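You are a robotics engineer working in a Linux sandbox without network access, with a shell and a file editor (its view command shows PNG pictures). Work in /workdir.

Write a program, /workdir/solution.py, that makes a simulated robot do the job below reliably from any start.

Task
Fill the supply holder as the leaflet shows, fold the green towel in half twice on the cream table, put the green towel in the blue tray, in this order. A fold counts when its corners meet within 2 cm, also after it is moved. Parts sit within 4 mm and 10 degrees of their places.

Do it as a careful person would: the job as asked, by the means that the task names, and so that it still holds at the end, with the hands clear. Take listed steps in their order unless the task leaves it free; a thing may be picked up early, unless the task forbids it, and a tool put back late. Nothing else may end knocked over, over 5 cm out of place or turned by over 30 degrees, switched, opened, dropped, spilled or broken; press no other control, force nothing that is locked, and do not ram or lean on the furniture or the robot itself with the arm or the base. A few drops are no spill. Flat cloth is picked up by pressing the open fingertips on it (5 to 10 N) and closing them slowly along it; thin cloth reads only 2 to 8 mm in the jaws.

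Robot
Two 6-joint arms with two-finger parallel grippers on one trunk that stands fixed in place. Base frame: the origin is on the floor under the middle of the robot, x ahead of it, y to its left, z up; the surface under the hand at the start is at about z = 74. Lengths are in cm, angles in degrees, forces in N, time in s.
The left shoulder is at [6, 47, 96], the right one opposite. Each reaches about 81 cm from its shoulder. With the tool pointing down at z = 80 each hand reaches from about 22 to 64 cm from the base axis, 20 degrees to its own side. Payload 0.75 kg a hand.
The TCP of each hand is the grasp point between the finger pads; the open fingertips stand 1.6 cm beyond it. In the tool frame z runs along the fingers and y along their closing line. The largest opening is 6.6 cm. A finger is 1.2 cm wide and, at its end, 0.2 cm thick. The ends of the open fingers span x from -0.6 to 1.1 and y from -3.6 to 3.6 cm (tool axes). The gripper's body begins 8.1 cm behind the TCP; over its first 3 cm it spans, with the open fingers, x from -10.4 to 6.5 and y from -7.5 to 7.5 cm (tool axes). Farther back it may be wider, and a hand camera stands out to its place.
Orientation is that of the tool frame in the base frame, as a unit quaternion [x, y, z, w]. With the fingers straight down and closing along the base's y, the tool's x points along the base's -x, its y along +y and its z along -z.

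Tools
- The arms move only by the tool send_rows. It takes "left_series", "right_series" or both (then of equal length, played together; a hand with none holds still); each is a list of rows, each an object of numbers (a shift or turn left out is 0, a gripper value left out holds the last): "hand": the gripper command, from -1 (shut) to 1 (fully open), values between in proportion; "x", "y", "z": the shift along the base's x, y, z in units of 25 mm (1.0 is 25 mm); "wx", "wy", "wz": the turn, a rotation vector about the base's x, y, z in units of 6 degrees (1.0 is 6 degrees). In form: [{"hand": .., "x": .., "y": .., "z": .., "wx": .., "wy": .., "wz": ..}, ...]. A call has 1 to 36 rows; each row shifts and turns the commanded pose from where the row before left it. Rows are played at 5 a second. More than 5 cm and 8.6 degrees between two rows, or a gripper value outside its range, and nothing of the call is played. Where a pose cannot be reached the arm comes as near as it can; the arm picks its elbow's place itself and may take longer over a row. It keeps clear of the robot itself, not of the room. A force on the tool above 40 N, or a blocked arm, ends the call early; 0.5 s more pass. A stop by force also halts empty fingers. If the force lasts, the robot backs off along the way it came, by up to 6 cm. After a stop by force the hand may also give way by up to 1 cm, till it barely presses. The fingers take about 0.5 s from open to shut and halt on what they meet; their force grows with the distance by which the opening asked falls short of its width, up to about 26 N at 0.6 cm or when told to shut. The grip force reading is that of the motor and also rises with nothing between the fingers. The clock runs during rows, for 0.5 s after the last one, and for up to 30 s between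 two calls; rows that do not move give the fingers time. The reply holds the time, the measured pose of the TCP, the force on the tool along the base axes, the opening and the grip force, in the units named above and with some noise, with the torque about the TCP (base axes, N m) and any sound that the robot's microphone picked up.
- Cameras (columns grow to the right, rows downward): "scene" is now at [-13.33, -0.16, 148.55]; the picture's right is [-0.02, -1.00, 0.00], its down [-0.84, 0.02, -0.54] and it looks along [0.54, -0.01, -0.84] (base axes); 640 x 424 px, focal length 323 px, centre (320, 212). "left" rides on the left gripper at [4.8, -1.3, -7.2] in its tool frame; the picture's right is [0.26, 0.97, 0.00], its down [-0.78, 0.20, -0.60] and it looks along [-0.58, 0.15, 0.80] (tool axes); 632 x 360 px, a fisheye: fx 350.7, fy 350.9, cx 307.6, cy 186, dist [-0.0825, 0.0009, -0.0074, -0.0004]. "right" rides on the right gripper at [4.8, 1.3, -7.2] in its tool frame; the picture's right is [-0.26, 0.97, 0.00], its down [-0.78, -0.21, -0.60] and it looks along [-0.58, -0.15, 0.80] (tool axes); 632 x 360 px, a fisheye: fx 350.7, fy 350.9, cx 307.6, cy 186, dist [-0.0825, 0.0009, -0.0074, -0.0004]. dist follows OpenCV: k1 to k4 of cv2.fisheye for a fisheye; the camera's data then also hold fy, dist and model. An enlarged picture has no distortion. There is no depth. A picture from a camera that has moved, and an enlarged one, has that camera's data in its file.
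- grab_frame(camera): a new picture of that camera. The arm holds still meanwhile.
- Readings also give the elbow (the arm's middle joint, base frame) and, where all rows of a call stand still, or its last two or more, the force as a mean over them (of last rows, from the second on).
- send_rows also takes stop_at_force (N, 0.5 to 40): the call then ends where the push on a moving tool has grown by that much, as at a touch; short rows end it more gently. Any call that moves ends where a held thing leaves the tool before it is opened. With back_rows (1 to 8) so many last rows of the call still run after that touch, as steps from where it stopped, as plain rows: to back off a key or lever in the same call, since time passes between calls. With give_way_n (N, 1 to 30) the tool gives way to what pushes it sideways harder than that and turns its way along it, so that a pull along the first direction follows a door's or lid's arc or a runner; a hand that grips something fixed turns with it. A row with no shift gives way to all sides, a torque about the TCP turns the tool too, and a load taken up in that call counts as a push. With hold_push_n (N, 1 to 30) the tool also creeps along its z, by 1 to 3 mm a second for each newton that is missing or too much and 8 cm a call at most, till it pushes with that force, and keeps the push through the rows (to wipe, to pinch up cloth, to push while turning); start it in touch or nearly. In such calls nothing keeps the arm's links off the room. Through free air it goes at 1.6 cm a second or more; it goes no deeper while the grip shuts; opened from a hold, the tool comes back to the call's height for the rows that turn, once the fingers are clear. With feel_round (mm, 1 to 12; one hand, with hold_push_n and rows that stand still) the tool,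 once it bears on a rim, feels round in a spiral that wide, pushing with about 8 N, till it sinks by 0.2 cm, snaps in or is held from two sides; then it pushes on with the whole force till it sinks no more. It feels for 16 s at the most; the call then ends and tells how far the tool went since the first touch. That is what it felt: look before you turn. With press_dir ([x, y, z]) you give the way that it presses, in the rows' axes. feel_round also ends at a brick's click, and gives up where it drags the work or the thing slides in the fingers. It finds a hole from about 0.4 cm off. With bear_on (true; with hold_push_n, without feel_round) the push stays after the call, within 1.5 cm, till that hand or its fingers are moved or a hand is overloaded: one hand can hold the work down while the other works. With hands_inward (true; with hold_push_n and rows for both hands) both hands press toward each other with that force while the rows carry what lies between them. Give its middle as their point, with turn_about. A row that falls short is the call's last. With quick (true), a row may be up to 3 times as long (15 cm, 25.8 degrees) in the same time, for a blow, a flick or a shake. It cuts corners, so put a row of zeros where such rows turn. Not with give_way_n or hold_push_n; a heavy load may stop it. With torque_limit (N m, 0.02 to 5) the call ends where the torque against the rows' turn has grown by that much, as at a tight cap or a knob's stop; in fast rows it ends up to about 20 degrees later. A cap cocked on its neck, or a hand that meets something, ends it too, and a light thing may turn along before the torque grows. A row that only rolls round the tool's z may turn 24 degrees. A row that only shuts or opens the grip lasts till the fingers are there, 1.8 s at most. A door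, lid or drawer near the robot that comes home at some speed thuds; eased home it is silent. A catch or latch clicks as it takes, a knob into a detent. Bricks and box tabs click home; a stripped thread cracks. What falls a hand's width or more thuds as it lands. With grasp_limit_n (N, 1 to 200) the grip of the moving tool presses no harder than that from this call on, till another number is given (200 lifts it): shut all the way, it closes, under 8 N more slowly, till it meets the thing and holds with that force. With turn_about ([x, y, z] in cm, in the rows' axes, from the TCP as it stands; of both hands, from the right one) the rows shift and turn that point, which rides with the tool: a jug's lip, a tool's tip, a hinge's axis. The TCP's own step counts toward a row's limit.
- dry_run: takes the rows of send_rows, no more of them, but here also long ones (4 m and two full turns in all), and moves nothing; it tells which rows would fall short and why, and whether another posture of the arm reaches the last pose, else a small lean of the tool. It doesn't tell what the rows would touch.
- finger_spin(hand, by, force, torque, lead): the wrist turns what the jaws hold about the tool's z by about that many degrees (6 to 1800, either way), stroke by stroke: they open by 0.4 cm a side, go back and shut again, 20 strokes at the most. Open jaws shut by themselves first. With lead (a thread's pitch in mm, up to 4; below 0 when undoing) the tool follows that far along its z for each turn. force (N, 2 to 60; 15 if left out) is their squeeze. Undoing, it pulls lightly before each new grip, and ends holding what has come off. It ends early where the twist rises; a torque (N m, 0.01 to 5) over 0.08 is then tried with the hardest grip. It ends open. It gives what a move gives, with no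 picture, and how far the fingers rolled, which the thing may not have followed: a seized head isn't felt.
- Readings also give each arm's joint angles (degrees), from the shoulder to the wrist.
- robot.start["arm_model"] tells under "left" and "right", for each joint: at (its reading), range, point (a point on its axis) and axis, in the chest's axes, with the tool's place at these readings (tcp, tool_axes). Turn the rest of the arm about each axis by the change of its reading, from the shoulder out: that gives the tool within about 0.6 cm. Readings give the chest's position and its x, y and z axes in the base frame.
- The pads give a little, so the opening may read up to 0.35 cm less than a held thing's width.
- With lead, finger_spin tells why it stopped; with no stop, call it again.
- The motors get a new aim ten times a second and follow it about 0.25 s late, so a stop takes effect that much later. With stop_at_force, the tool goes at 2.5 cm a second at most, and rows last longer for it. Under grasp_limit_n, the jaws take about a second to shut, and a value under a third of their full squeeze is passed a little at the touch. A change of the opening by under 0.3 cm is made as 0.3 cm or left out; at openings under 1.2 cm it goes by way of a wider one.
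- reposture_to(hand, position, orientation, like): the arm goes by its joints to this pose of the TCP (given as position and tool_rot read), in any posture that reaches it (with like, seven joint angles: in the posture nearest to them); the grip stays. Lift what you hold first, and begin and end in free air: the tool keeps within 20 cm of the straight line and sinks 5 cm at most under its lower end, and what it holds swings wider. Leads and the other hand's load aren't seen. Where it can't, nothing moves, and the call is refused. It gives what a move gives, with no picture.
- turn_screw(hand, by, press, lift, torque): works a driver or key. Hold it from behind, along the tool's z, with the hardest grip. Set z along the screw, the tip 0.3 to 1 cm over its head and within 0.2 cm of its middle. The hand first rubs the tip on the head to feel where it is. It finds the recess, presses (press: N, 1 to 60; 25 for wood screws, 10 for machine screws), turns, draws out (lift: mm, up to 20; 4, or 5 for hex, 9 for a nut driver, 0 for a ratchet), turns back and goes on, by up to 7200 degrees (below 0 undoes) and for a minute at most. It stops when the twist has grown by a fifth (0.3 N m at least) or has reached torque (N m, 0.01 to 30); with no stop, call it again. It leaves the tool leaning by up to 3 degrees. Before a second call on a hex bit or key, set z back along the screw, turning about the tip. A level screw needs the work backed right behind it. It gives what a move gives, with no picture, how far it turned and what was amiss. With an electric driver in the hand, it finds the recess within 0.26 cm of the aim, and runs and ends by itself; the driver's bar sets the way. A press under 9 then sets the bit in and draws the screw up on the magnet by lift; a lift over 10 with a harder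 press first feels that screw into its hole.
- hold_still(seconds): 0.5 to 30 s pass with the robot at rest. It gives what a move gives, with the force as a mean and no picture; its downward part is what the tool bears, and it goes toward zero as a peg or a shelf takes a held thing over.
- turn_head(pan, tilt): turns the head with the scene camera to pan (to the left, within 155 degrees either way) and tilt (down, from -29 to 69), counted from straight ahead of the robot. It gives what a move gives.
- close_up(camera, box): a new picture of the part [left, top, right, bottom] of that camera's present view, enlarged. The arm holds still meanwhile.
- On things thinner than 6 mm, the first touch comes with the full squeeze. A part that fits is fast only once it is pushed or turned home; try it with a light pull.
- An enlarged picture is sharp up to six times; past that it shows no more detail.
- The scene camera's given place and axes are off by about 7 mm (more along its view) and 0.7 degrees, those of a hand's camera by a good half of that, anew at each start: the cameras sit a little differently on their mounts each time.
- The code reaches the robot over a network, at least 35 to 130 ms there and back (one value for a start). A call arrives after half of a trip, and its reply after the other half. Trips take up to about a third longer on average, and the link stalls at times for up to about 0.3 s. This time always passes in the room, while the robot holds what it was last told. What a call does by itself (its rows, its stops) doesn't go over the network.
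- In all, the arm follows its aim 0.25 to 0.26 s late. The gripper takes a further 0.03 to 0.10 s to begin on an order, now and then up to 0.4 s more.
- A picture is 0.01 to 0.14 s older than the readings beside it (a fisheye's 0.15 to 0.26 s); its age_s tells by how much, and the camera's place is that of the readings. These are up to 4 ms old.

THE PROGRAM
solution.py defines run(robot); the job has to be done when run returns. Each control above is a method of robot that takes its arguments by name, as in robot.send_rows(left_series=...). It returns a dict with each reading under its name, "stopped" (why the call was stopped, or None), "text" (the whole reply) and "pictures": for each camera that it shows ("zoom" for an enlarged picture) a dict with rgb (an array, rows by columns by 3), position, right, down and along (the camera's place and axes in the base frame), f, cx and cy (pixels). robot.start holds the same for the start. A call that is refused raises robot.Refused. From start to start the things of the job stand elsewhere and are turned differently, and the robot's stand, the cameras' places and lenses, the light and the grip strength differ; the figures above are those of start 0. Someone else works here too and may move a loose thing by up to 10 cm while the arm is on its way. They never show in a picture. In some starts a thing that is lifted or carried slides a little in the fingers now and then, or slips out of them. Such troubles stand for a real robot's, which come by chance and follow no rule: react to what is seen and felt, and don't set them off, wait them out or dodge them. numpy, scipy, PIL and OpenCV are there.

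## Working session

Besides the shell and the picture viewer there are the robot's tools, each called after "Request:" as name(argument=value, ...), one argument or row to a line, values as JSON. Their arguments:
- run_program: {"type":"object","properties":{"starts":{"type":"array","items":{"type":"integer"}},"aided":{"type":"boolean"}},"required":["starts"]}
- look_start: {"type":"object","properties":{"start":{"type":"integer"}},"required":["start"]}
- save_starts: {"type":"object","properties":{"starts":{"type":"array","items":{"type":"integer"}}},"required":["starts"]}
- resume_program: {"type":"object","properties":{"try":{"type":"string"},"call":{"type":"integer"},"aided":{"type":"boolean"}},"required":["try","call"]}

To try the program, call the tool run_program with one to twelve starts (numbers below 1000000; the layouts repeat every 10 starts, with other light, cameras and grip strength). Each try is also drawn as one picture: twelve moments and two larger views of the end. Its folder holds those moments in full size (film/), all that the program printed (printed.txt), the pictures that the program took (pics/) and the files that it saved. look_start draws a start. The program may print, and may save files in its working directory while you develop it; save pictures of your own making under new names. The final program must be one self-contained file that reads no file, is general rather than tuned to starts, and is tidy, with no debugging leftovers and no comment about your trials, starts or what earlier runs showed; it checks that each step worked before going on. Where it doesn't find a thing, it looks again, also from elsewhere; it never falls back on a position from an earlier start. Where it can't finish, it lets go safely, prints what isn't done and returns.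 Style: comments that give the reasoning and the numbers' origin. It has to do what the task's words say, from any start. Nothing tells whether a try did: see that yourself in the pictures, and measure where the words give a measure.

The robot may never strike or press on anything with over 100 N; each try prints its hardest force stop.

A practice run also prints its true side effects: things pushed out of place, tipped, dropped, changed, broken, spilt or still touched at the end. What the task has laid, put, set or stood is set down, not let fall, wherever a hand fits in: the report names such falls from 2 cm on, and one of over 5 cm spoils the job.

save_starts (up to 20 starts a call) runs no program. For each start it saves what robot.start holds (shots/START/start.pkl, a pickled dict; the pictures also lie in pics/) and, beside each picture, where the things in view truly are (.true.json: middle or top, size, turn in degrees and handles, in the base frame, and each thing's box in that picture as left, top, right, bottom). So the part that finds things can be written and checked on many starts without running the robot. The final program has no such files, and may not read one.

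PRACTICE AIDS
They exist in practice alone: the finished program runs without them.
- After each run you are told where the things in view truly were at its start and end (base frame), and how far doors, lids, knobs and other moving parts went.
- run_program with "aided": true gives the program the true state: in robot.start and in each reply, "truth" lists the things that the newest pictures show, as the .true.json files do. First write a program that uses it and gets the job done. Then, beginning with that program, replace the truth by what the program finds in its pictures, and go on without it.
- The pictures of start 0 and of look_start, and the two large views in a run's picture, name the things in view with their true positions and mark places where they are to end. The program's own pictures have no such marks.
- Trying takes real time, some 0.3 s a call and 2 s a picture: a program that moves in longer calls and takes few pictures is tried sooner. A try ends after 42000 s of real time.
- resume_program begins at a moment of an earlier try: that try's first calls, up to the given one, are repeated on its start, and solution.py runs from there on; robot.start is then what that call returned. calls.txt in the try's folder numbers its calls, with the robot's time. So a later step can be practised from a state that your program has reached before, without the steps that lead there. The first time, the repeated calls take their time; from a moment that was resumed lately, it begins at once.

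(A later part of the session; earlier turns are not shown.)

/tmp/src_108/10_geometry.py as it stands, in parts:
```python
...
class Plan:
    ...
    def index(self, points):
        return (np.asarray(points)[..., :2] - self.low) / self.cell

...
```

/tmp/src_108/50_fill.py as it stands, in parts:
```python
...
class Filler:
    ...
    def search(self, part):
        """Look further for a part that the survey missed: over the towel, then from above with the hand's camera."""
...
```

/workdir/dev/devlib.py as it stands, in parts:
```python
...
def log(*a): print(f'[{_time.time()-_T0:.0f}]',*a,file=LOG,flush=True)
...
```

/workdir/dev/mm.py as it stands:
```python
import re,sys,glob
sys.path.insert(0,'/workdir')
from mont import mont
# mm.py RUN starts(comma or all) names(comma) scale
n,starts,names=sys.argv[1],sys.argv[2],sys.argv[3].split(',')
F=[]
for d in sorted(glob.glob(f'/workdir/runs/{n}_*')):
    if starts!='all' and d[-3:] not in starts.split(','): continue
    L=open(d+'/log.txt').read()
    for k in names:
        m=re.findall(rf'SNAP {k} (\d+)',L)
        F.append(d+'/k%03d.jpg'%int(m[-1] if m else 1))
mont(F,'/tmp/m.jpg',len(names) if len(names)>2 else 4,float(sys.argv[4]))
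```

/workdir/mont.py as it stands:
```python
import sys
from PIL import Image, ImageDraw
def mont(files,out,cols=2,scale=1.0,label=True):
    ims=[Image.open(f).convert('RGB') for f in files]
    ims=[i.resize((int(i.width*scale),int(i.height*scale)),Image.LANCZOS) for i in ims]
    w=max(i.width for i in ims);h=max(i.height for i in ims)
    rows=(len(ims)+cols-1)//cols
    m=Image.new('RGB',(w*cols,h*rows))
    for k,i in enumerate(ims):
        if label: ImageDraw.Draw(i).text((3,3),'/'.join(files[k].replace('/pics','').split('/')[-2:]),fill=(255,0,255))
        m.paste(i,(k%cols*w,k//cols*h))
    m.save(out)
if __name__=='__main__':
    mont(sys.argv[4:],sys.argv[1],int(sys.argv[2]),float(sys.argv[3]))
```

Request:
run_program(
  starts=[615,616,618,619,620,621,622,623,624,627,628,637],
  aided=true,
)

```text
start 615: the program ran to its end; ended at 324 s after 233 calls; force stops 0; side effects: none; picture: runs/109_start615/film.png
truly, at the start (base frame, cm): green wire spool middle [48.8, 53.8, 75.5], turned -96.0 degrees; red wire spool middle [43.6, 30.4, 75.5], turned 112.0 degrees; black wire spool middle [36.6, 29.2, 75.5], turned -179.0 degrees; glue bottle middle [39.0, 47.2, 77.9], turned -130.0 degrees; blue fuse jar middle [27.7, 30.0, 76.1], turned -71.0 degrees; yellow grease pot middle [38.2, 39.0, 75.6], turned 31.0 degrees; green towel middle [50.7, 0.0, 74.1], its own corners [[35.8, 20.4, 74.1], [37.0, -19.7, 74.1], [64.7, -19.9, 74.1], [63.5, 20.2, 74.1]], 100% lying open; cream table top [60.0, 1.5, 74.0], turned -90.0 degrees; towel tray top [45.0, -33.0, 74.4], turned -90.0 degrees; blue tray middle [45.0, -33.0, 75.7], turned -90.0 degrees
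truly, at the end (base frame, cm): green wire spool middle [48.8, 53.8, 75.5], turned -96.0 degrees; red wire spool middle [43.6, 30.4, 75.5], turned 112.0 degrees; black wire spool middle [36.6, 29.2, 75.5], turned -179.0 degrees; glue bottle middle [39.0, 47.2, 77.9], turned -130.0 degrees; blue fuse jar middle [27.7, 30.0, 76.1], turned -71.0 degrees; yellow grease pot middle [38.2, 39.0, 75.6], turned 31.0 degrees; green towel middle [43.3, -33.0, 74.8], its own corners [[32.9, -38.5, 74.7], [33.0, -38.0, 74.8], [33.6, -38.2, 75.8], [33.3, -38.0, 74.5]], 27% lying open; cream table top [60.0, 1.5, 74.0], turned -90.0 degrees; towel tray top [45.7, -32.7, 74.4], turned -92.0 degrees; blue tray middle [45.7, -32.7, 75.7], turned -92.0 degrees
All done.

start 616: the program ran to its end; ended at 313 s after 237 calls; force stops 0; side effects: none; picture: runs/109_start616/film.png
truly, at the start (base frame, cm): green wire spool middle [37.5, 50.0, 75.5], turned 9.0 degrees; red wire spool middle [33.7, 41.1, 75.5], turned 110.0 degrees; black wire spool middle [39.0, 30.3, 75.5], turned -22.0 degrees; glue bottle middle [30.3, 33.9, 77.9], turned 122.0 degrees; blue fuse jar middle [26.6, 51.8, 76.1], turned -160.0 degrees; yellow grease pot middle [26.1, 41.6, 75.6], turned 119.0 degrees; green towel middle [43.9, 1.6, 74.1], its own corners [[30.1, 22.7, 74.1], [29.3, -17.4, 74.1], [57.0, -19.0, 74.1], [57.8, 21.1, 74.1]], 100% lying open; cream table top [55.0, 1.5, 74.0], turned -90.0 degrees; towel tray top [40.0, -33.0, 74.4], turned -90.0 degrees; blue tray middle [40.0, -33.0, 75.7], turned -90.0 degrees
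truly, at the end (base frame, cm): green wire spool middle [37.5, 50.0, 75.5], turned 9.0 degrees; red wire spool middle [33.7, 41.1, 75.5], turned 110.0 degrees; black wire spool middle [39.0, 30.3, 75.5], turned -22.0 degrees; glue bottle middle [30.3, 33.9, 77.9], turned 122.0 degrees; blue fuse jar middle [26.6, 51.8, 76.1], turned -160.0 degrees; yellow grease pot middle [26.1, 41.6, 75.6], turned 119.0 degrees; green towel middle [37.5, -32.5, 74.8], its own corners [[27.2, -39.0, 74.7], [27.7, -38.7, 74.9], [28.5, -39.1, 75.8], [28.0, -38.6, 74.5]], 27% lying open; cream table top [55.0, 1.5, 74.0], turned -90.0 degrees; towel tray top [39.8, -32.7, 74.4], turned -91.0 degrees; blue tray middle [39.8, -32.7, 75.7], turned -91.0 degrees
All done.

start 618: the program ran to its end; ended at 315 s after 236 calls; force stops 0; side effects: none; picture: runs/109_start618/film.png
truly, at the start (base frame, cm): green wire spool middle [39.7, 51.2, 75.5], turned 84.0 degrees; red wire spool middle [38.2, 42.1, 75.5], turned 133.0 degrees; black wire spool middle [41.4, 32.9, 75.5], turned 86.0 degrees; glue bottle middle [31.3, 30.3, 77.9], turned 83.0 degrees; blue fuse jar middle [29.2, 47.0, 76.1], turned -40.0 degrees; yellow grease pot middle [50.6, 53.5, 75.6], turned 106.0 degrees; green towel middle [48.8, 1.0, 74.1], its own corners [[30.9, 18.8, 74.1], [38.3, -20.6, 74.1], [65.7, -16.5, 74.1], [58.3, 22.9, 74.1]], 100% lying open; cream table top [60.0, 1.5, 74.0], turned -90.0 degrees; towel tray top [45.0, -33.0, 74.4], turned -90.0 degrees; blue tray middle [45.0, -33.0, 75.7], turned -90.0 degrees; leaflet middle [74.4, 31.2, 87.3], turned -90.0 degrees
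truly, at the end (base frame, cm): green wire spool middle [39.7, 51.2, 75.5], turned 84.0 degrees; red wire spool middle [38.2, 42.1, 75.5], turned 133.0 degrees; black wire spool middle [41.4, 32.9, 75.5], turned 86.0 degrees; glue bottle middle [31.3, 30.3, 77.9], turned 83.0 degrees; blue fuse jar middle [29.2, 47.0, 76.1], turned -40.0 degrees; yellow grease pot middle [50.6, 53.5, 75.6], turned 106.0 degrees; green towel middle [42.7, -32.6, 74.8], its own corners [[32.3, -38.1, 74.6], [32.5, -38.1, 74.9], [33.5, -38.9, 75.6], [32.8, -37.8, 74.5]], 27% lying open; cream table top [60.0, 1.5, 74.0], turned -90.0 degrees; towel tray top [45.0, -32.7, 74.4], turned -91.0 degrees; blue tray middle [45.0, -32.7, 75.7], turned -91.0 degrees
All done.

start 619: the program ran to its end; ended at 318 s after 238 calls; force stops 0; side effects: none; picture: runs/109_start619/film.png
truly, at the start (base frame, cm): green wire spool middle [34.6, 45.2, 75.5], turned -155.0 degrees; red wire spool middle [45.6, 41.2, 75.5], turned 103.0 degrees; black wire spool middle [43.0, 30.3, 75.5], turned 171.0 degrees; glue bottle middle [30.0, 38.4, 77.9], turned 22.0 degrees; blue fuse jar middle [39.7, 55.8, 76.1], turned 141.0 degrees; yellow grease pot middle [34.4, 28.7, 75.6], turned -28.0 degrees; green towel middle [44.9, -0.4, 74.1], its own corners [[27.9, 18.3, 74.1], [33.4, -21.4, 74.1], [60.9, -18.7, 74.1], [55.5, 21.0, 74.1]], 100% lying open; cream table top [60.0, 1.5, 74.0], turned -90.0 degrees; towel tray top [45.0, -33.0, 74.4], turned -90.0 degrees; blue tray middle [45.0, -33.0, 75.7], turned -90.0 degrees
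truly, at the end (base frame, cm): green wire spool middle [34.6, 45.2, 75.5], turned -155.0 degrees; red wire spool middle [45.6, 41.2, 75.5], turned 103.0 degrees; black wire spool middle [43.0, 30.3, 75.5], turned 171.0 degrees; glue bottle middle [30.0, 38.4, 77.9], turned 22.0 degrees; blue fuse jar middle [39.7, 55.8, 76.1], turned 141.0 degrees; yellow grease pot middle [34.4, 28.7, 75.6], turned -28.0 degrees; green towel middle [42.9, -32.1, 74.7], its own corners [[32.3, -37.4, 74.6], [32.5, -36.9, 74.8], [33.5, -37.5, 75.9], [32.6, -37.0, 74.5]], 27% lying open; cream table top [60.0, 1.5, 74.0], turned -90.0 degrees; towel tray top [45.1, -32.2, 74.4], turned -92.0 degrees; blue tray middle [45.1, -32.2, 75.7], turned -92.0 degrees
All done.

start 620: the program ran to its end; ended at 329 s after 235 calls; force stops 0; side effects: none; picture: runs/109_start620/film.png
truly, at the start (base frame, cm): green wire spool middle [43.4, 43.1, 75.5], turned -92.0 degrees; red wire spool middle [40.3, 54.5, 75.5], turned -176.0 degrees; black wire spool middle [36.3, 27.5, 75.5], turned -26.0 degrees; glue bottle middle [49.8, 50.3, 77.9], turned -51.0 degrees; blue fuse jar middle [36.3, 34.7, 76.1], turned -118.0 degrees; yellow grease pot middle [34.6, 42.6, 75.6], turned 12.0 degrees; green towel middle [42.1, 2.2, 74.1], its own corners [[26.1, 21.8, 74.1], [29.5, -18.2, 74.1], [57.2, -16.9, 74.1], [53.8, 23.0, 74.1]], 100% lying open; cream table top [60.0, 1.5, 74.0], turned -90.0 degrees; towel tray top [45.0, -33.0, 74.4], turned -90.0 degrees; blue tray middle [45.0, -33.0, 75.7], turned -90.0 degrees; leaflet middle [75.4, 29.7, 87.3], turned -102.0 degrees
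truly, at the end (base frame, cm): green wire spool middle [43.4, 43.1, 75.5], turned -92.0 degrees; red wire spool middle [40.3, 54.5, 75.5], turned -176.0 degrees; black wire spool middle [36.3, 27.5, 75.5], turned -26.0 degrees; glue bottle middle [49.8, 50.3, 77.9], turned -51.0 degrees; blue fuse jar middle [36.3, 34.7, 76.1], turned -118.0 degrees; yellow grease pot middle [34.6, 42.6, 75.6], turned 12.0 degrees; green towel middle [42.5, -32.2, 74.8], its own corners [[32.5, -37.5, 74.6], [32.5, -37.2, 74.8], [32.8, -37.5, 75.9], [32.5, -37.2, 74.5]], 27% lying open; cream table top [60.0, 1.5, 74.0], turned -90.0 degrees; towel tray top [45.2, -32.4, 74.4], turned -92.0 degrees; blue tray middle [45.2, -32.4, 75.7], turned -92.0 degrees
All done.

start 621: the program ran to its end; ended at 314 s after 232 calls; force stops 0; side effects: none; picture: runs/109_start621/film.png
truly, at the start (base frame, cm): green wire spool middle [42.2, 47.9, 75.5], turned -106.0 degrees; red wire spool middle [43.5, 39.5, 75.5], turned 169.0 degrees; black wire spool middle [41.1, 29.8, 75.5], turned 156.0 degrees; glue bottle middle [32.7, 34.9, 77.9], turned -107.0 degrees; blue fuse jar middle [29.2, 43.0, 76.1], turned 176.0 degrees; yellow grease pot middle [32.2, 53.2, 75.6], turned 138.0 degrees; green towel middle [50.4, 0.6, 74.1], its own corners [[35.0, 20.6, 74.1], [37.2, -19.4, 74.1], [64.9, -19.0, 74.1], [62.7, 21.1, 74.1]], 100% lying open; cream table top [60.0, 1.5, 74.0], turned -90.0 degrees; towel tray top [45.0, -33.0, 74.4], turned -90.0 degrees
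truly, at the end (base frame, cm): green wire spool middle [42.2, 47.9, 75.5], turned -106.0 degrees; red wire spool middle [43.5, 39.5, 75.5], turned 169.0 degrees; black wire spool middle [41.1, 29.8, 75.5], turned 156.0 degrees; glue bottle middle [32.7, 34.9, 77.9], turned -107.0 degrees; blue fuse jar middle [29.2, 43.0, 76.1], turned 176.0 degrees; yellow grease pot middle [32.2, 53.2, 75.6], turned 138.0 degrees; green towel middle [42.0, -32.7, 74.9], its own corners [[32.3, -38.4, 74.6], [32.3, -38.3, 74.8], [32.6, -38.4, 75.7], [32.3, -37.9, 74.5]], 25% lying open; cream table top [60.0, 1.5, 74.0], turned -90.0 degrees; towel tray top [45.1, -32.6, 74.4], turned -92.0 degrees; blue tray middle [45.1, -32.6, 75.7], turned -92.0 degrees
All done.

start 622: the program ran to its end; ended at 318 s after 237 calls; force stops 0; side effects: none; picture: runs/109_start622/film.png
truly, at the start (base frame, cm): green wire spool middle [55.9, 51.4, 75.5], turned 69.0 degrees; red wire spool middle [49.5, 28.3, 75.5], turned -66.0 degrees; black wire spool middle [38.4, 42.5, 75.5], turned -151.0 degrees; glue bottle middle [38.4, 33.8, 77.9], turned 65.0 degrees; blue fuse jar middle [33.7, 53.8, 76.1], turned 80.0 degrees; yellow grease pot middle [43.2, 53.1, 75.6], turned -28.0 degrees; green towel middle [51.9, 0.5, 74.1], its own corners [[34.6, 18.9, 74.1], [40.8, -20.8, 74.1], [68.3, -17.5, 74.1], [62.1, 22.1, 74.1]], 100% lying open; cream table top [65.0, 1.5, 74.0], turned -90.0 degrees; towel tray top [50.0, -33.0, 74.4], turned -90.0 degrees
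truly, at the end (base frame, cm): green wire spool middle [55.9, 51.4, 75.5], turned 69.0 degrees; red wire spool middle [49.5, 28.3, 75.5], turned -66.0 degrees; black wire spool middle [38.4, 42.5, 75.5], turned -151.0 degrees; glue bottle middle [38.4, 33.8, 77.9], turned 65.0 degrees; blue fuse jar middle [33.7, 53.8, 76.1], turned 80.0 degrees; yellow grease pot middle [43.2, 53.1, 75.6], turned -28.0 degrees; green towel middle [47.2, -33.0, 74.9], its own corners [[37.1, -39.4, 74.5], [37.1, -38.5, 74.7], [38.2, -39.2, 75.7], [37.9, -39.0, 74.5]], 27% lying open; cream table top [65.0, 1.5, 74.0], turned -90.0 degrees; towel tray top [49.9, -32.5, 74.4], turned -92.0 degrees; blue tray middle [49.9, -32.5, 75.7], turned -92.0 degrees
All done.

start 623: the program ran to its end; ended at 307 s after 233 calls; force stops 0; side effects: none; picture: runs/109_start623/film.png
truly, at the start (base frame, cm): green wire spool middle [32.6, 54.3, 75.5], turned -175.0 degrees; red wire spool middle [37.7, 35.2, 75.5], turned -91.0 degrees; black wire spool middle [39.2, 27.8, 75.5], turned 89.0 degrees; glue bottle middle [47.2, 51.1, 77.9], turned -42.0 degrees; blue fuse jar middle [44.4, 42.1, 76.1], turned -132.0 degrees; yellow grease pot middle [30.3, 42.2, 75.6], turned -99.0 degrees; green towel middle [46.2, -1.3, 74.1], its own corners [[30.3, 18.3, 74.1], [33.5, -21.7, 74.1], [61.2, -20.5, 74.1], [58.0, 19.5, 74.1]], 100% lying open; cream table top [60.0, 1.5, 74.0], turned -90.0 degrees; towel tray top [45.0, -33.0, 74.4], turned -90.0 degrees; blue tray middle [45.0, -33.0, 75.7], turned -90.0 degrees; leaflet middle [75.8, 21.1, 87.3], turned -91.0 degrees
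truly, at the end (base frame, cm): green wire spool middle [32.6, 54.3, 75.5], turned -175.0 degrees; red wire spool middle [37.7, 35.2, 75.5], turned -91.0 degrees; black wire spool middle [39.2, 27.8, 75.5], turned 89.0 degrees; glue bottle middle [47.2, 51.1, 77.9], turned -42.0 degrees; blue fuse jar middle [44.4, 42.1, 76.1], turned -132.0 degrees; yellow grease pot middle [30.3, 42.2, 75.6], turned -99.0 degrees; green towel middle [43.4, -32.3, 74.8], its own corners [[32.8, -37.8, 74.7], [33.3, -37.6, 74.8], [34.2, -38.2, 75.5], [33.0, -37.3, 74.5]], 26% lying open; cream table top [60.0, 1.5, 74.0], turned -90.0 degrees; towel tray top [45.5, -32.3, 74.4], turned -92.0 degrees; blue tray middle [45.5, -32.3, 75.7], turned -92.0 degrees
All done.

start 624: the program ran to its end; ended at 322 s after 237 calls; force stops 0; side effects: none; picture: runs/109_start624/film.png
truly, at the start (base frame, cm): green wire spool middle [44.1, 29.9, 75.5], turned 84.0 degrees; red wire spool middle [34.8, 27.6, 75.5], turned 148.0 degrees; black wire spool middle [34.0, 43.8, 75.5], turned 72.0 degrees; glue bottle middle [42.9, 53.7, 77.9], turned -149.0 degrees; blue fuse jar middle [55.1, 51.4, 76.1], turned 86.0 degrees; yellow grease pot middle [30.4, 36.1, 75.6], turned 148.0 degrees; green towel middle [47.6, -1.1, 74.1], its own corners [[31.8, 18.6, 74.1], [34.8, -21.4, 74.1], [62.5, -20.3, 74.1], [59.5, 19.7, 74.1]], 100% lying open; cream table top [60.0, 1.5, 74.0], turned -90.0 degrees; towel tray top [45.0, -33.0, 74.4], turned -90.0 degrees; blue tray middle [45.0, -33.0, 75.7], turned -90.0 degrees
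truly, at the end (base frame, cm): green wire spool middle [44.1, 29.9, 75.5], turned 84.0 degrees; red wire spool middle [34.8, 27.6, 75.5], turned 148.0 degrees; black wire spool middle [34.0, 43.8, 75.5], turned 72.0 degrees; glue bottle middle [42.9, 53.7, 77.9], turned -149.0 degrees; blue fuse jar middle [55.1, 51.4, 76.1], turned 86.0 degrees; yellow grease pot middle [30.4, 36.1, 75.6], turned 148.0 degrees; green towel middle [42.8, -32.9, 74.8], its own corners [[32.7, -38.2, 74.6], [32.7, -38.4, 74.9], [33.4, -38.8, 75.8], [32.9, -38.1, 74.5]], 27% lying open; cream table top [60.0, 1.5, 74.0], turned -90.0 degrees; towel tray top [45.4, -32.4, 74.4], turned -91.0 degrees; blue tray middle [45.4, -32.4, 75.7], turned -91.0 degrees
All done.

start 627: the program ran to its end; ended at 328 s after 238 calls; force stops 0; side effects: none; picture: runs/109_start627/film.png
truly, at the start (base frame, cm): green wire spool middle [46.6, 47.4, 75.5], turned 171.0 degrees; red wire spool middle [42.5, 29.0, 75.5], turned -100.0 degrees; black wire spool middle [51.5, 30.7, 75.5], turned -166.0 degrees; glue bottle middle [49.1, 37.0, 77.9], turned -175.0 degrees; blue fuse jar middle [42.7, 37.4, 76.1], turned 32.0 degrees; yellow grease pot middle [62.8, 51.9, 75.6], turned 32.0 degrees; green towel middle [52.9, -1.1, 74.1], its own corners [[37.3, 18.7, 74.1], [40.0, -21.3, 74.1], [67.6, -20.5, 74.1], [65.0, 19.5, 74.1]], 100% lying open; cream table top [70.0, 1.5, 74.0], turned -90.0 degrees; towel tray top [55.0, -33.0, 74.4], turned -90.0 degrees
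truly, at the end (base frame, cm): green wire spool middle [46.6, 47.4, 75.5], turned 171.0 degrees; red wire spool middle [42.5, 29.0, 75.5], turned -100.0 degrees; black wire spool middle [51.5, 30.7, 75.5], turned -166.0 degrees; glue bottle middle [49.1, 37.0, 77.9], turned -175.0 degrees; blue fuse jar middle [42.7, 37.4, 76.1], turned 32.0 degrees; yellow grease pot middle [62.8, 51.9, 75.6], turned 32.0 degrees; green towel middle [52.8, -32.9, 74.8], its own corners [[42.8, -38.1, 74.6], [42.8, -38.1, 74.8], [43.3, -38.2, 75.8], [42.8, -37.8, 74.5]], 26% lying open; cream table top [70.0, 1.5, 74.0], turned -90.0 degrees; towel tray top [55.5, -32.5, 74.4], turned -92.0 degrees
All done.

start 628: the program ran to its end; ended at 307 s after 233 calls; force stops 0; side effects: none; picture: runs/109_start628/film.png
truly, at the start (base frame, cm): green wire spool middle [39.7, 51.2, 75.5], turned 84.0 degrees; red wire spool middle [38.2, 42.1, 75.5], turned 133.0 degrees; black wire spool middle [41.4, 32.9, 75.5], turned 86.0 degrees; glue bottle middle [31.3, 30.3, 77.9], turned 83.0 degrees; blue fuse jar middle [29.2, 47.0, 76.1], turned -40.0 degrees; yellow grease pot middle [50.6, 53.5, 75.6], turned 106.0 degrees; green towel middle [48.8, 1.0, 74.1], its own corners [[30.9, 18.8, 74.1], [38.3, -20.6, 74.1], [65.7, -16.5, 74.1], [58.3, 22.9, 74.1]], 100% lying open; cream table top [60.0, 1.5, 74.0], turned -90.0 degrees; towel tray top [45.0, -33.0, 74.4], turned -90.0 degrees; blue tray middle [45.0, -33.0, 75.7], turned -90.0 degrees
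truly, at the end (base frame, cm): green wire spool middle [39.7, 51.2, 75.5], turned 84.0 degrees; red wire spool middle [38.2, 42.1, 75.5], turned 133.0 degrees; black wire spool middle [41.4, 32.9, 75.5], turned 86.0 degrees; glue bottle middle [31.3, 30.3, 77.9], turned 83.0 degrees; blue fuse jar middle [29.2, 47.0, 76.1], turned -40.0 degrees; yellow grease pot middle [50.6, 53.5, 75.6], turned 106.0 degrees; green towel middle [41.3, -33.8, 74.8], its own corners [[32.1, -39.6, 76.3], [32.2, -39.5, 76.4], [32.3, -39.7, 76.4], [32.1, -39.1, 76.0]], 26% lying open; cream table top [60.0, 1.5, 74.0], turned -90.0 degrees; towel tray top [44.8, -32.6, 74.4], turned -91.0 degrees; blue tray middle [44.8, -32.6, 75.7], turned -91.0 degrees
All done.

start 637: the program ran to its end; ended at 333 s after 232 calls; force stops 0; side effects: none; picture: runs/109_start637/film.png
truly, at the start (base frame, cm): green wire spool middle [46.6, 47.4, 75.5], turned 171.0 degrees; red wire spool middle [42.5, 29.0, 75.5], turned -100.0 degrees; black wire spool middle [51.5, 30.7, 75.5], turned -166.0 degrees; glue bottle middle [49.1, 37.0, 77.9], turned -175.0 degrees; blue fuse jar middle [42.7, 37.4, 76.1], turned 32.0 degrees; yellow grease pot middle [62.8, 51.9, 75.6], turned 32.0 degrees; green towel middle [52.9, -1.1, 74.1], its own corners [[37.3, 18.7, 74.1], [40.0, -21.3, 74.1], [67.6, -20.5, 74.1], [65.0, 19.5, 74.1]], 100% lying open; cream table top [70.0, 1.5, 74.0], turned -90.0 degrees; towel tray top [55.0, -33.0, 74.4], turned -90.0 degrees; blue tray middle [55.0, -33.0, 75.7], turned -90.0 degrees
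truly, at the end (base frame, cm): green wire spool middle [46.6, 47.4, 75.5], turned 171.0 degrees; red wire spool middle [42.5, 29.0, 75.5], turned -100.0 degrees; black wire spool middle [51.5, 30.7, 75.5], turned -166.0 degrees; glue bottle middle [49.1, 37.0, 77.9], turned -175.0 degrees; blue fuse jar middle [42.7, 37.4, 76.1], turned 32.0 degrees; yellow grease pot middle [62.8, 51.9, 75.6], turned 32.0 degrees; green towel middle [52.5, -32.0, 74.8], its own corners [[42.8, -37.7, 74.6], [42.8, -37.3, 74.8], [43.6, -37.9, 76.5], [42.9, -37.5, 74.5]], 27% lying open; cream table top [70.0, 1.5, 74.0], turned -90.0 degrees; towel tray top [55.5, -32.4, 74.4], turned -91.0 degrees
All done.
```

```bash
cd /workdir && cat > dev/t10.py <<'EOF'
import glob,re,sys,numpy as np
def C(l):
    m=re.search(r'(\[[^\[\]]*\])\+(\[\[.*\]\]) max (\S+) top (\S+)',l); return (np.array(eval(m.group(2))),m.group(3),np.array(eval(m.group(1)))) if m else None
f=lambda c:' '.join('%4.1f'%v for v in c)
for n in sys.argv[1:]:
  for d in sorted(glob.glob(f'runs/{n}_*')):
    L=open(d+'/log.txt').read().split('\n'); g=lambda p,k=0:([l for l in L if p in l] or [''])[k]
    P=eval(g('VAR').split('VAR')[1]) if g('VAR') else {}
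    num=lambda p:' '.join('%.1f'%float(x) for x in re.findall(r'-?\d+\.\d+',g(p,-1).split(p)[-1]))
    print(d[5:8],d[-3:],' '.join(f'{k}={v}' for k,v in P.items() if k not in('quick','slack','short','draw')),f"jig{sum('jiggled' in l for l in L)} end",num('  end '),'| ENDS',num('ENDS'),'| GAP',num('GAP'),'pat' if 'pat [' in g('   pat',-1) and L.index(g('   pat',-1))>L.index(g('GAP')) else 'NOPAT',[l[:80] for l in L if ('SETBACK' in l or 'TROUBLE' in l) and 'quick' not in l] or '')
    print('    ',' | '.join(f"{k[5:9]} {f(c[0][:,1 if 'END' not in k else 0])} x{c[0][1][0 if 'END' not in k else 1]:4.1f} z{c[0][1][2]:4.1f} ={c[1]}" for k in('SEEN folded twice','SNAP drawn','SNAP squared','SNAP patted','SNAP END') for c in [C(g(k,0 if 'SEEN' in k else -1))] if c))
EOF
python3 dev/t10.py 109; python3 dev/mm.py 109 all END 0.5
```

```text
109 615 over=-0.4 back=0 in=4.5 jig0 end -11.3 | ENDS 3.5 23.4 2.6 | GAP 0.5 pat 
     fold  0.2 -0.3 -1.4 x 0.6 z 1.5 =1.9 | draw -0.5 -1.1 -0.6 x 0.4 z 1.4 =1.8 | squa -0.2 -0.8 -0.4 x 0.3 z 1.5 =1.7 | patt -0.2 -0.7 -0.4 x 0.4 z 1.1 =1.4 | END  0.1  0.7  0.4 x 0.3 z 1.1 =1.3
109 616 over=-0.4 back=1.5 in=4.0 jig1 end -11.8 | ENDS 2.7 22.5 2.1 | GAP 1.0 pat 
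     fold -0.2 -0.6 -1.3 x 0.2 z 0.9 =1.3 | draw -0.4 -1.2 -0.7 x 0.1 z 1.2 =1.7 | squa -0.3 -1.1 -0.6 x 0.0 z 1.1 =1.6 | patt -0.3 -1.1 -0.6 x 0.0 z 1.1 =1.6 | END  0.5  1.3  0.8 x-0.1 z 1.1 =1.7
109 618 over=0.3 back=1.5 in=4.5 jig1 end -11.4 | ENDS 3.0 23.2 2.1 | GAP 0.4 pat 
     fold  0.2 -0.3 -1.2 x 0.0 z 0.9 =1.4 | draw -0.4 -1.5 -0.8 x-0.7 z 1.0 =1.9 | squa -0.2 -1.1 -0.4 x-0.8 z 1.0 =1.7 | patt -0.2 -1.1 -0.5 x-0.8 z 0.9 =1.7 | END  0.2  1.2  0.5 x-0.8 z 1.0 =1.8
109 619 over=-0.4 back=0 in=4.0 jig2 end -9.1 | ENDS 4.9 25.0 4.1 | GAP 0.4 pat 
     fold  0.3 -0.1 -1.2 x 0.5 z 1.3 =1.8 | draw -0.4 -1.5 -0.4 x 0.1 z 1.5 =2.1 | squa -0.2 -1.3 -0.3 x 0.0 z 1.6 =2.1 | patt -0.1 -1.1 -0.2 x 0.0 z 1.2 =1.7 | END  0.2  1.2  0.3 x-0.1 z 1.3 =1.8
109 620 over=0.3 back=0 in=4.0 jig1 end -10.0 | ENDS 4.2 24.2 3.2 | GAP 0.3 pat 
     fold -0.1 -0.5 -1.3 x 0.3 z 1.2 =1.5 | draw -0.5 -1.3 -0.6 x 0.1 z 1.3 =1.8 | squa  0.0 -0.5  0.0 x-0.1 z 1.4 =1.6 | patt  0.0 -0.4  0.0 x-0.1 z 1.2 =1.5 | END  0.0  0.3  0.0 x 0.0 z 1.3 =1.5
109 621 over=0.3 back=0 in=4.5 jig0 end -11.8 | ENDS 2.9 22.4 1.8 | GAP 0.3 pat 
     fold -0.5 -0.8 -1.4 x 0.2 z 1.1 =1.4 | draw -0.8 -1.2 -0.2 x 0.1 z 1.1 =1.7 | squa  0.0 -0.2  0.0 x 0.0 z 1.2 =1.4 | patt  0.0 -0.2  0.0 x 0.0 z 1.0 =1.3 | END  0.0  0.3  0.0 x 0.0 z 1.1 =1.3
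109 622 over=0.3 back=1.5 in=4.0 jig1 end -12.5 | ENDS 2.3 22.4 1.5 | GAP 0.2 pat 
     fold  0.4 -0.9 -1.5 x 0.5 z 0.9 =2.0 | draw -0.1 -1.5 -1.2 x 0.2 z 1.2 =1.9 | squa  0.0 -1.3 -0.9 x 0.1 z 1.4 =1.9 | patt  0.0 -1.1 -0.9 x 0.2 z 1.0 =1.6 | END  0.0  1.1  0.8 x 0.2 z 1.2 =1.6
109 623 over=-0.4 back=1.5 in=4.5 jig0 end -11.5 | ENDS 3.1 23.0 2.2 | GAP 0.6 pat 
     fold -0.1 -0.5 -1.3 x-0.2 z 0.6 =1.3 | draw -0.6 -1.5 -0.2 x-0.3 z 0.9 =1.9 | squa -0.5 -1.4 -0.1 x-0.4 z 0.9 =1.9 | patt -0.4 -1.3 -0.1 x-0.4 z 0.8 =1.8 | END  0.5  1.4  0.2 x-0.4 z 0.8 =1.8
109 624 over=0.3 back=1.5 in=4.5 jig1 end -10.9 | ENDS 3.7 23.5 2.4 | GAP 0.2 pat 
     fold -0.4 -0.9 -1.5 x-0.3 z 1.0 =1.5 | draw -0.7 -1.5 -0.9 x-0.3 z 1.3 =2.0 | squa -0.1 -0.9 -0.3 x-0.6 z 1.3 =1.8 | patt -0.1 -0.8 -0.3 x-0.6 z 1.1 =1.5 | END  0.0  0.7  0.2 x-0.6 z 1.2 =1.6
109 627 over=-0.4 back=0 in=4.5 jig1 end -12.6 | ENDS 3.1 22.8 1.8 | GAP 0.4 pat 
     fold -0.5 -0.9 -1.3 x 0.2 z 1.1 =1.4 | draw -0.9 -1.4 -0.3 x-0.2 z 1.3 =2.0 | squa -0.1 -0.6  0.0 x-0.3 z 1.4 =1.7 | patt -0.1 -0.5  0.0 x-0.1 z 1.1 =1.5 | END  0.0  0.5  0.0 x-0.1 z 1.2 =1.4
109 628 over=0.3 back=0 in=4.0 jig0 end -12.5 | ENDS 1.1 19.7 0.3 | GAP 0.3 pat 
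     fold -0.2 -0.6 -1.3 x-0.1 z 0.8 =1.3 | draw -0.3 -0.5  0.0 x 0.0 z-0.2 =0.7 | squa  0.0 -0.2  0.0 x 0.0 z 0.0 =0.7 | patt -0.2 -0.3  0.0 x 0.0 z 0.0 =0.8 | END  0.1  0.2  0.0 x-0.1 z 0.1 =0.7
109 637 over=0.3 back=0 in=4.0 jig0 end -11.6 | ENDS 2.7 23.2 2.0 | GAP 0.8 pat 
     fold -0.6 -1.0 -1.5 x-0.2 z 1.0 =1.5 | draw -0.6 -2.0 -1.1 x-0.5 z 1.4 =2.5 | squa  0.0 -1.0 -0.2 x-0.2 z 2.2 =2.5 | patt  0.0 -0.7  0.0 x-0.2 z 1.7 =2.1 | END  0.0  0.8  0.1 x-0.2 z 1.9 =2.2
```

View /tmp/m.jpg

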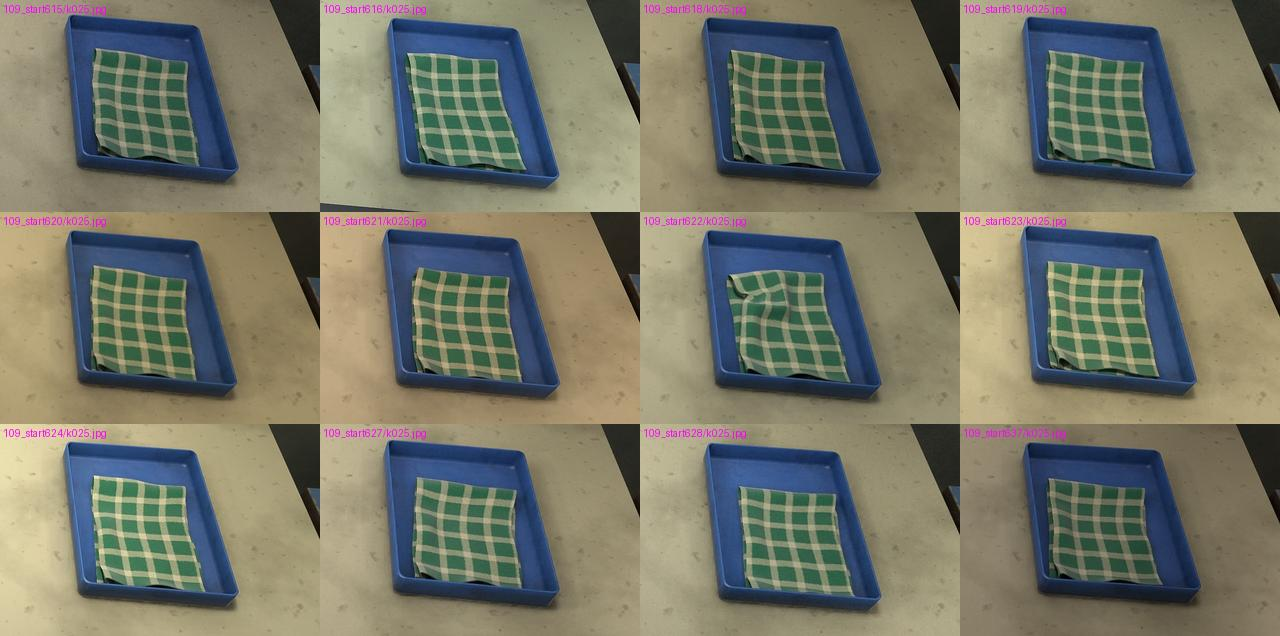

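```bash
cd /workdir && cat dev/mm.py && grep -n "patpoint\|   pat \|before pat\|slid\|ENDS" runs/109_start637/log.txt runs/109_start619/log.txt runs/109_start620/log.txt | cut -c1-220; python3 dev/mm.py 109 637,619,620,622 dropped,drawn,squared,patted 0.75
```

```text
import re,sys,glob
sys.path.insert(0,'/workdir')
from mont import mont
# mm.py RUN starts(comma or all) names(comma) scale
n,starts,names=sys.argv[1],sys.argv[2],sys.argv[3].split(',')
F=[]
for d in sorted(glob.glob(f'/workdir/runs/{n}_*')):
    if starts!='all' and d[-3:] not in starts.split(','): continue
    L=open(d+'/log.txt').read()
    for k in names:
        m=re.findall(rf'SNAP {k} (\d+)',L)
        F.append(d+'/k%03d.jpg'%int(m[-1] if m else 1))
mont(F,'/tmp/m.jpg',len(names) if len(names)>2 else 4,float(sys.argv[4]))
runs/109_start637/log.txt:46:[492]   before pat [40.88 -1.15 74.  ] [40.4, 0.3, 74.2]+[[-0.1, -0.5, 0.2], [0.0, -1.2, 1.8], [0.1, -1.4, -0.1]] max 2.2 top 76.1
runs/109_start637/log.txt:47:[506]    pat [0.29 0.19 0.68] [-5.0, -5.6, 7.8]
runs/109_start637/log.txt:51:[568] slid [-1.4 11.4  0. ] [ 0.89  0.09 -0.06] [-4.0, -8.8, 8.0] None
runs/109_start637/log.txt:78:[986] slid [  0.99 -14.65  -0.  ] [0.24 0.68 0.05] [2.3, 3.9, 10.0] None
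runs/109_start637/log.txt:80:[997]   ENDS 2.7274008191144095 23.156028909606476 2.0
runs/109_start637/log.txt:82:[1040] slid [-0.22  2.72  0.  ] [ 0.39 -0.08  0.  ] [-3.8, -3.7, 9.6] None
runs/109_start637/log.txt:85:[1052]   patpoint [-9.88 -3.19  0.4 ] [-11.29  -4.97   2.8 ]
runs/109_start637/log.txt:86:[1052]   before pat [ 43.38 -18.27  74.4 ] [41.7, -16.0, 74.6]+[[0.3, 0.0, 0.3], [-0.2, -1.0, 2.2], [0.1, -0.2, -0.1]] max 2.5 top 76.8
runs/109_start637/log.txt:87:[1068]    pat [0.47 0.11 0.68] [-5.3, -4.5, 10.0]
runs/109_start619/log.txt:46:[459]   before pat [36.1  -1.23 74.  ] [34.8, 0.7, 74.2]+[[0.6, 0.3, 0.2], [0.7, -0.3, 1.6], [0.3, -1.3, -0.1]] max 2.0 top 76.6
runs/109_start619/log.txt:47:[474]    pat [0.38 0.1  0.66] [-3.9, -5.3, 7.9]
runs/109_start619/log.txt:51:[536] slid [-1.15 11.1   0.  ] [ 0.75  0.08 -0.07] [-4.2, -10.1, 9.4] None
runs/109_start619/log.txt:80:[976] slid [ -0.07 -17.16  -0.  ] [0.35 0.43 0.16] [1.3, 4.0, 11.0] None
runs/109_start619/log.txt:82:[987]   ENDS 4.868842857612128 25.044514147701335 4.099999999999998
runs/109_start619/log.txt:84:[1031] slid [0.03 4.17 0.  ] [ 0.11 -0.28 -0.04] [-3.1, -3.5, 7.6] None
runs/109_start619/log.txt:87:[1040]   patpoint [-10.34  -4.02   0.4 ] [-11.44  -5.41   2.2 ]
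runs/109_start619/log.txt:88:[1040]   before pat [ 36.99 -17.11  74.4 ] [35.6, -14.7, 74.6]+[[0.5, -0.2, 0.2], [0.0, -1.3, 1.6], [0.4, -0.3, -0.1]] max 2.1 top 76.8
runs/109_start619/log.txt:89:[1057]    pat [0.3  0.26 0.68] [-3.0, -3.1, 10.3]
runs/109_start620/log.txt:46:[502]   before pat [35.46 -2.11 74.  ] [34.8, -0.7, 74.2]+[[0.2, -0.2, 0.2], [0.4, -0.7, 1.6], [0.3, -1.3, -0.1]] max 1.8 top 76.2
runs/109_start620/log.txt:47:[520]    pat [0.3  0.02 0.71] [-3.7, -5.9, 7.6]
runs/109_start620/log.txt:51:[603] slid [-0.55 11.95  0.  ] [0.64 0.11 0.04] [-4.3, -10.7, 10.1] None
runs/109_start620/log.txt:79:[1051] slid [  0.02 -16.29  -0.  ] [0.44 0.58 0.01] [3.9, 4.7, 10.5] None
runs/109_start620/log.txt:81:[1064]   ENDS 4.216729214937667 24.23613328887554 3.1999999999999993
runs/109_start620/log.txt:83:[1120] slid [-0.01  4.22  0.  ] [ 0.37 -0.24  0.03] [-2.4, -3.9, 7.2] None
runs/109_start620/log.txt:86:[1134]   patpoint [-10.3   -3.74   0.4 ] [-11.79  -4.75   2.  ]
runs/109_start620/log.txt:87:[1134]   before pat [ 36.71 -17.39  74.4 ] [35.8, -15.4, 74.6]+[[0.2, 0.0, 0.2], [-0.1, -0.5, 1.4], [0.2, 0.0, -0.1]] max 1.6 top 76.7
runs/109_start620/log.txt:88:[1148]    pat [0.41 0.23 0.62] [-4.4, -5.1, 10.7]
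```

View /tmp/m.jpg

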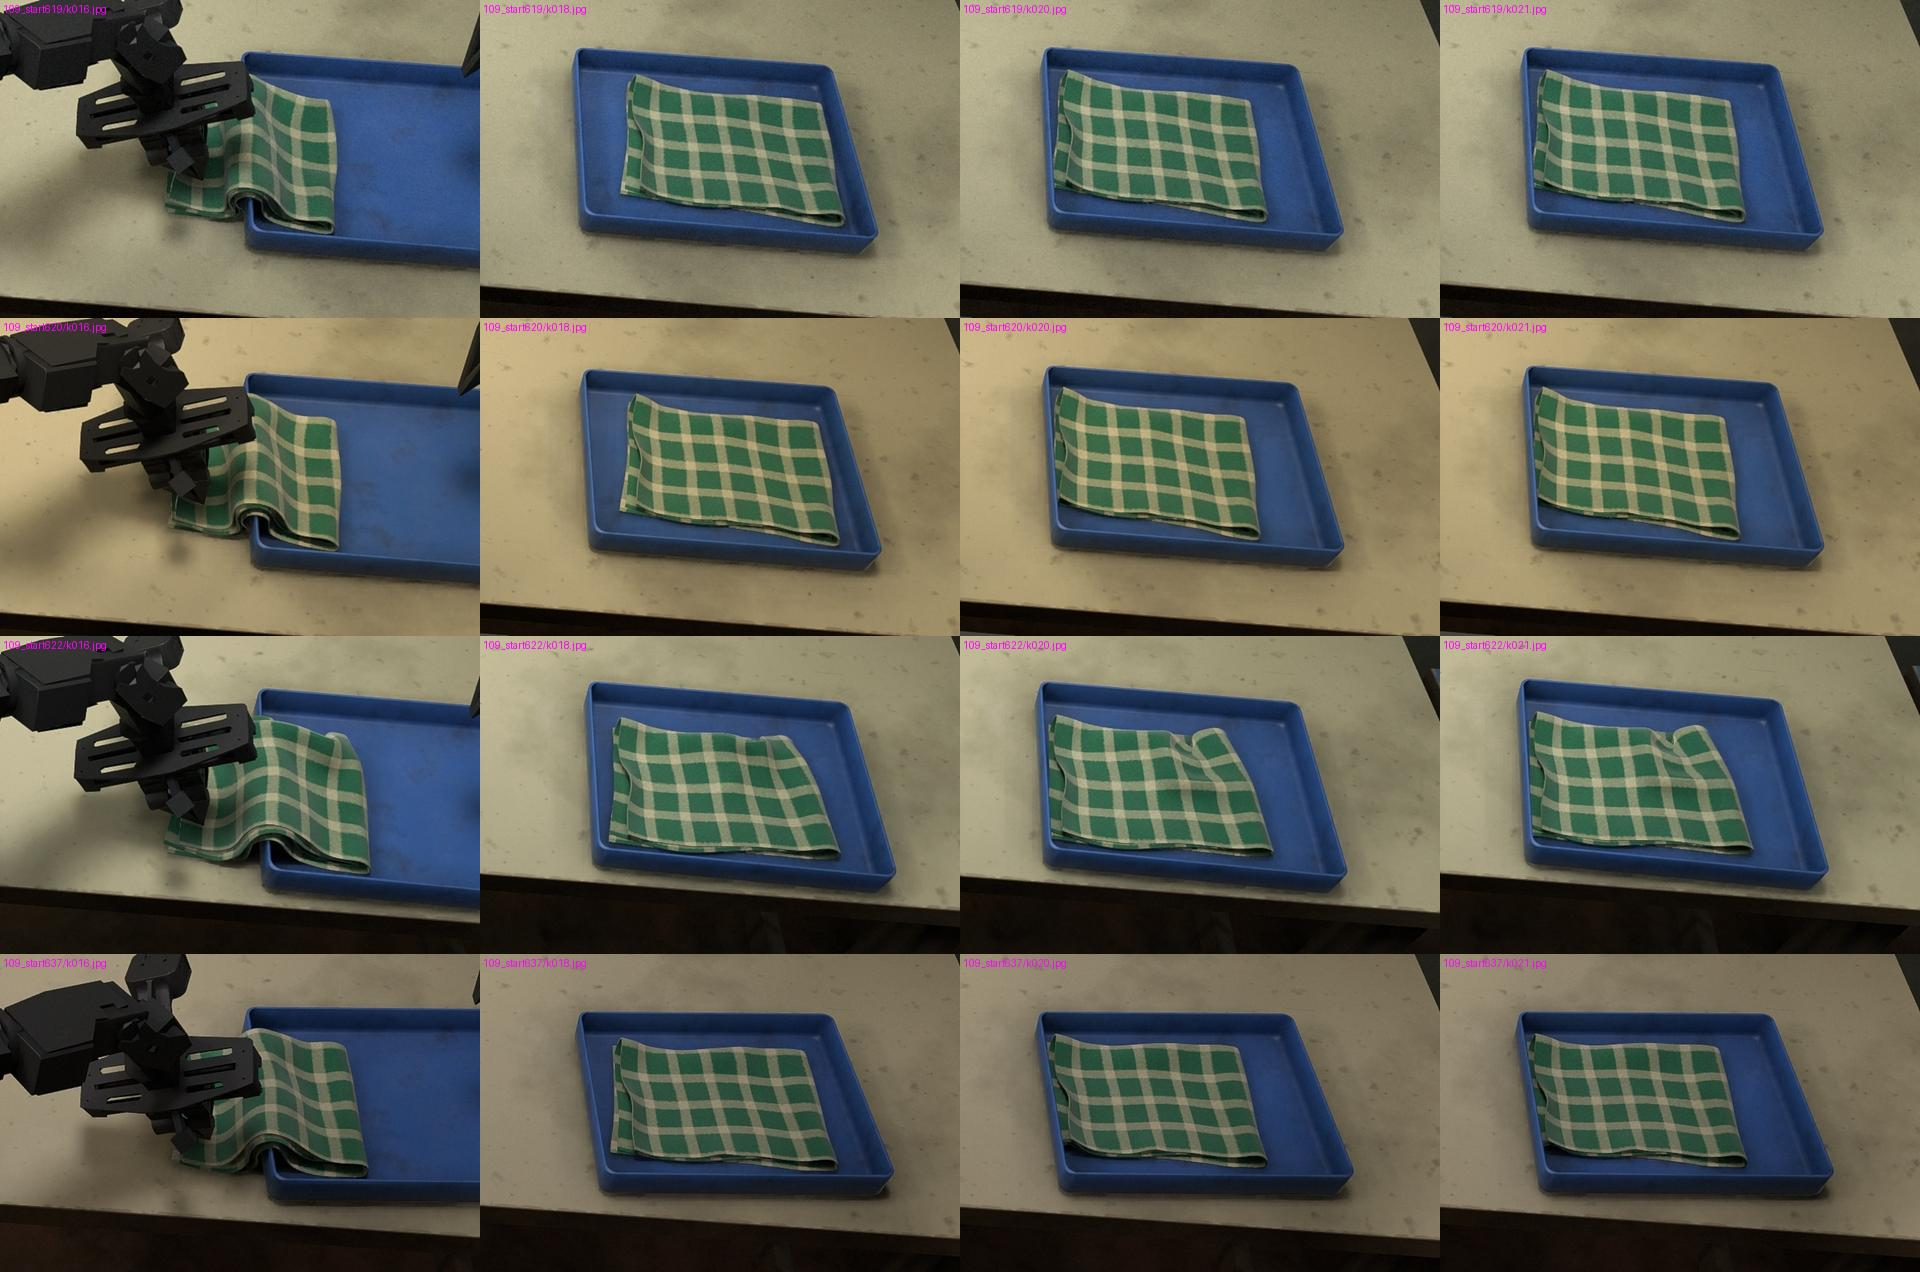

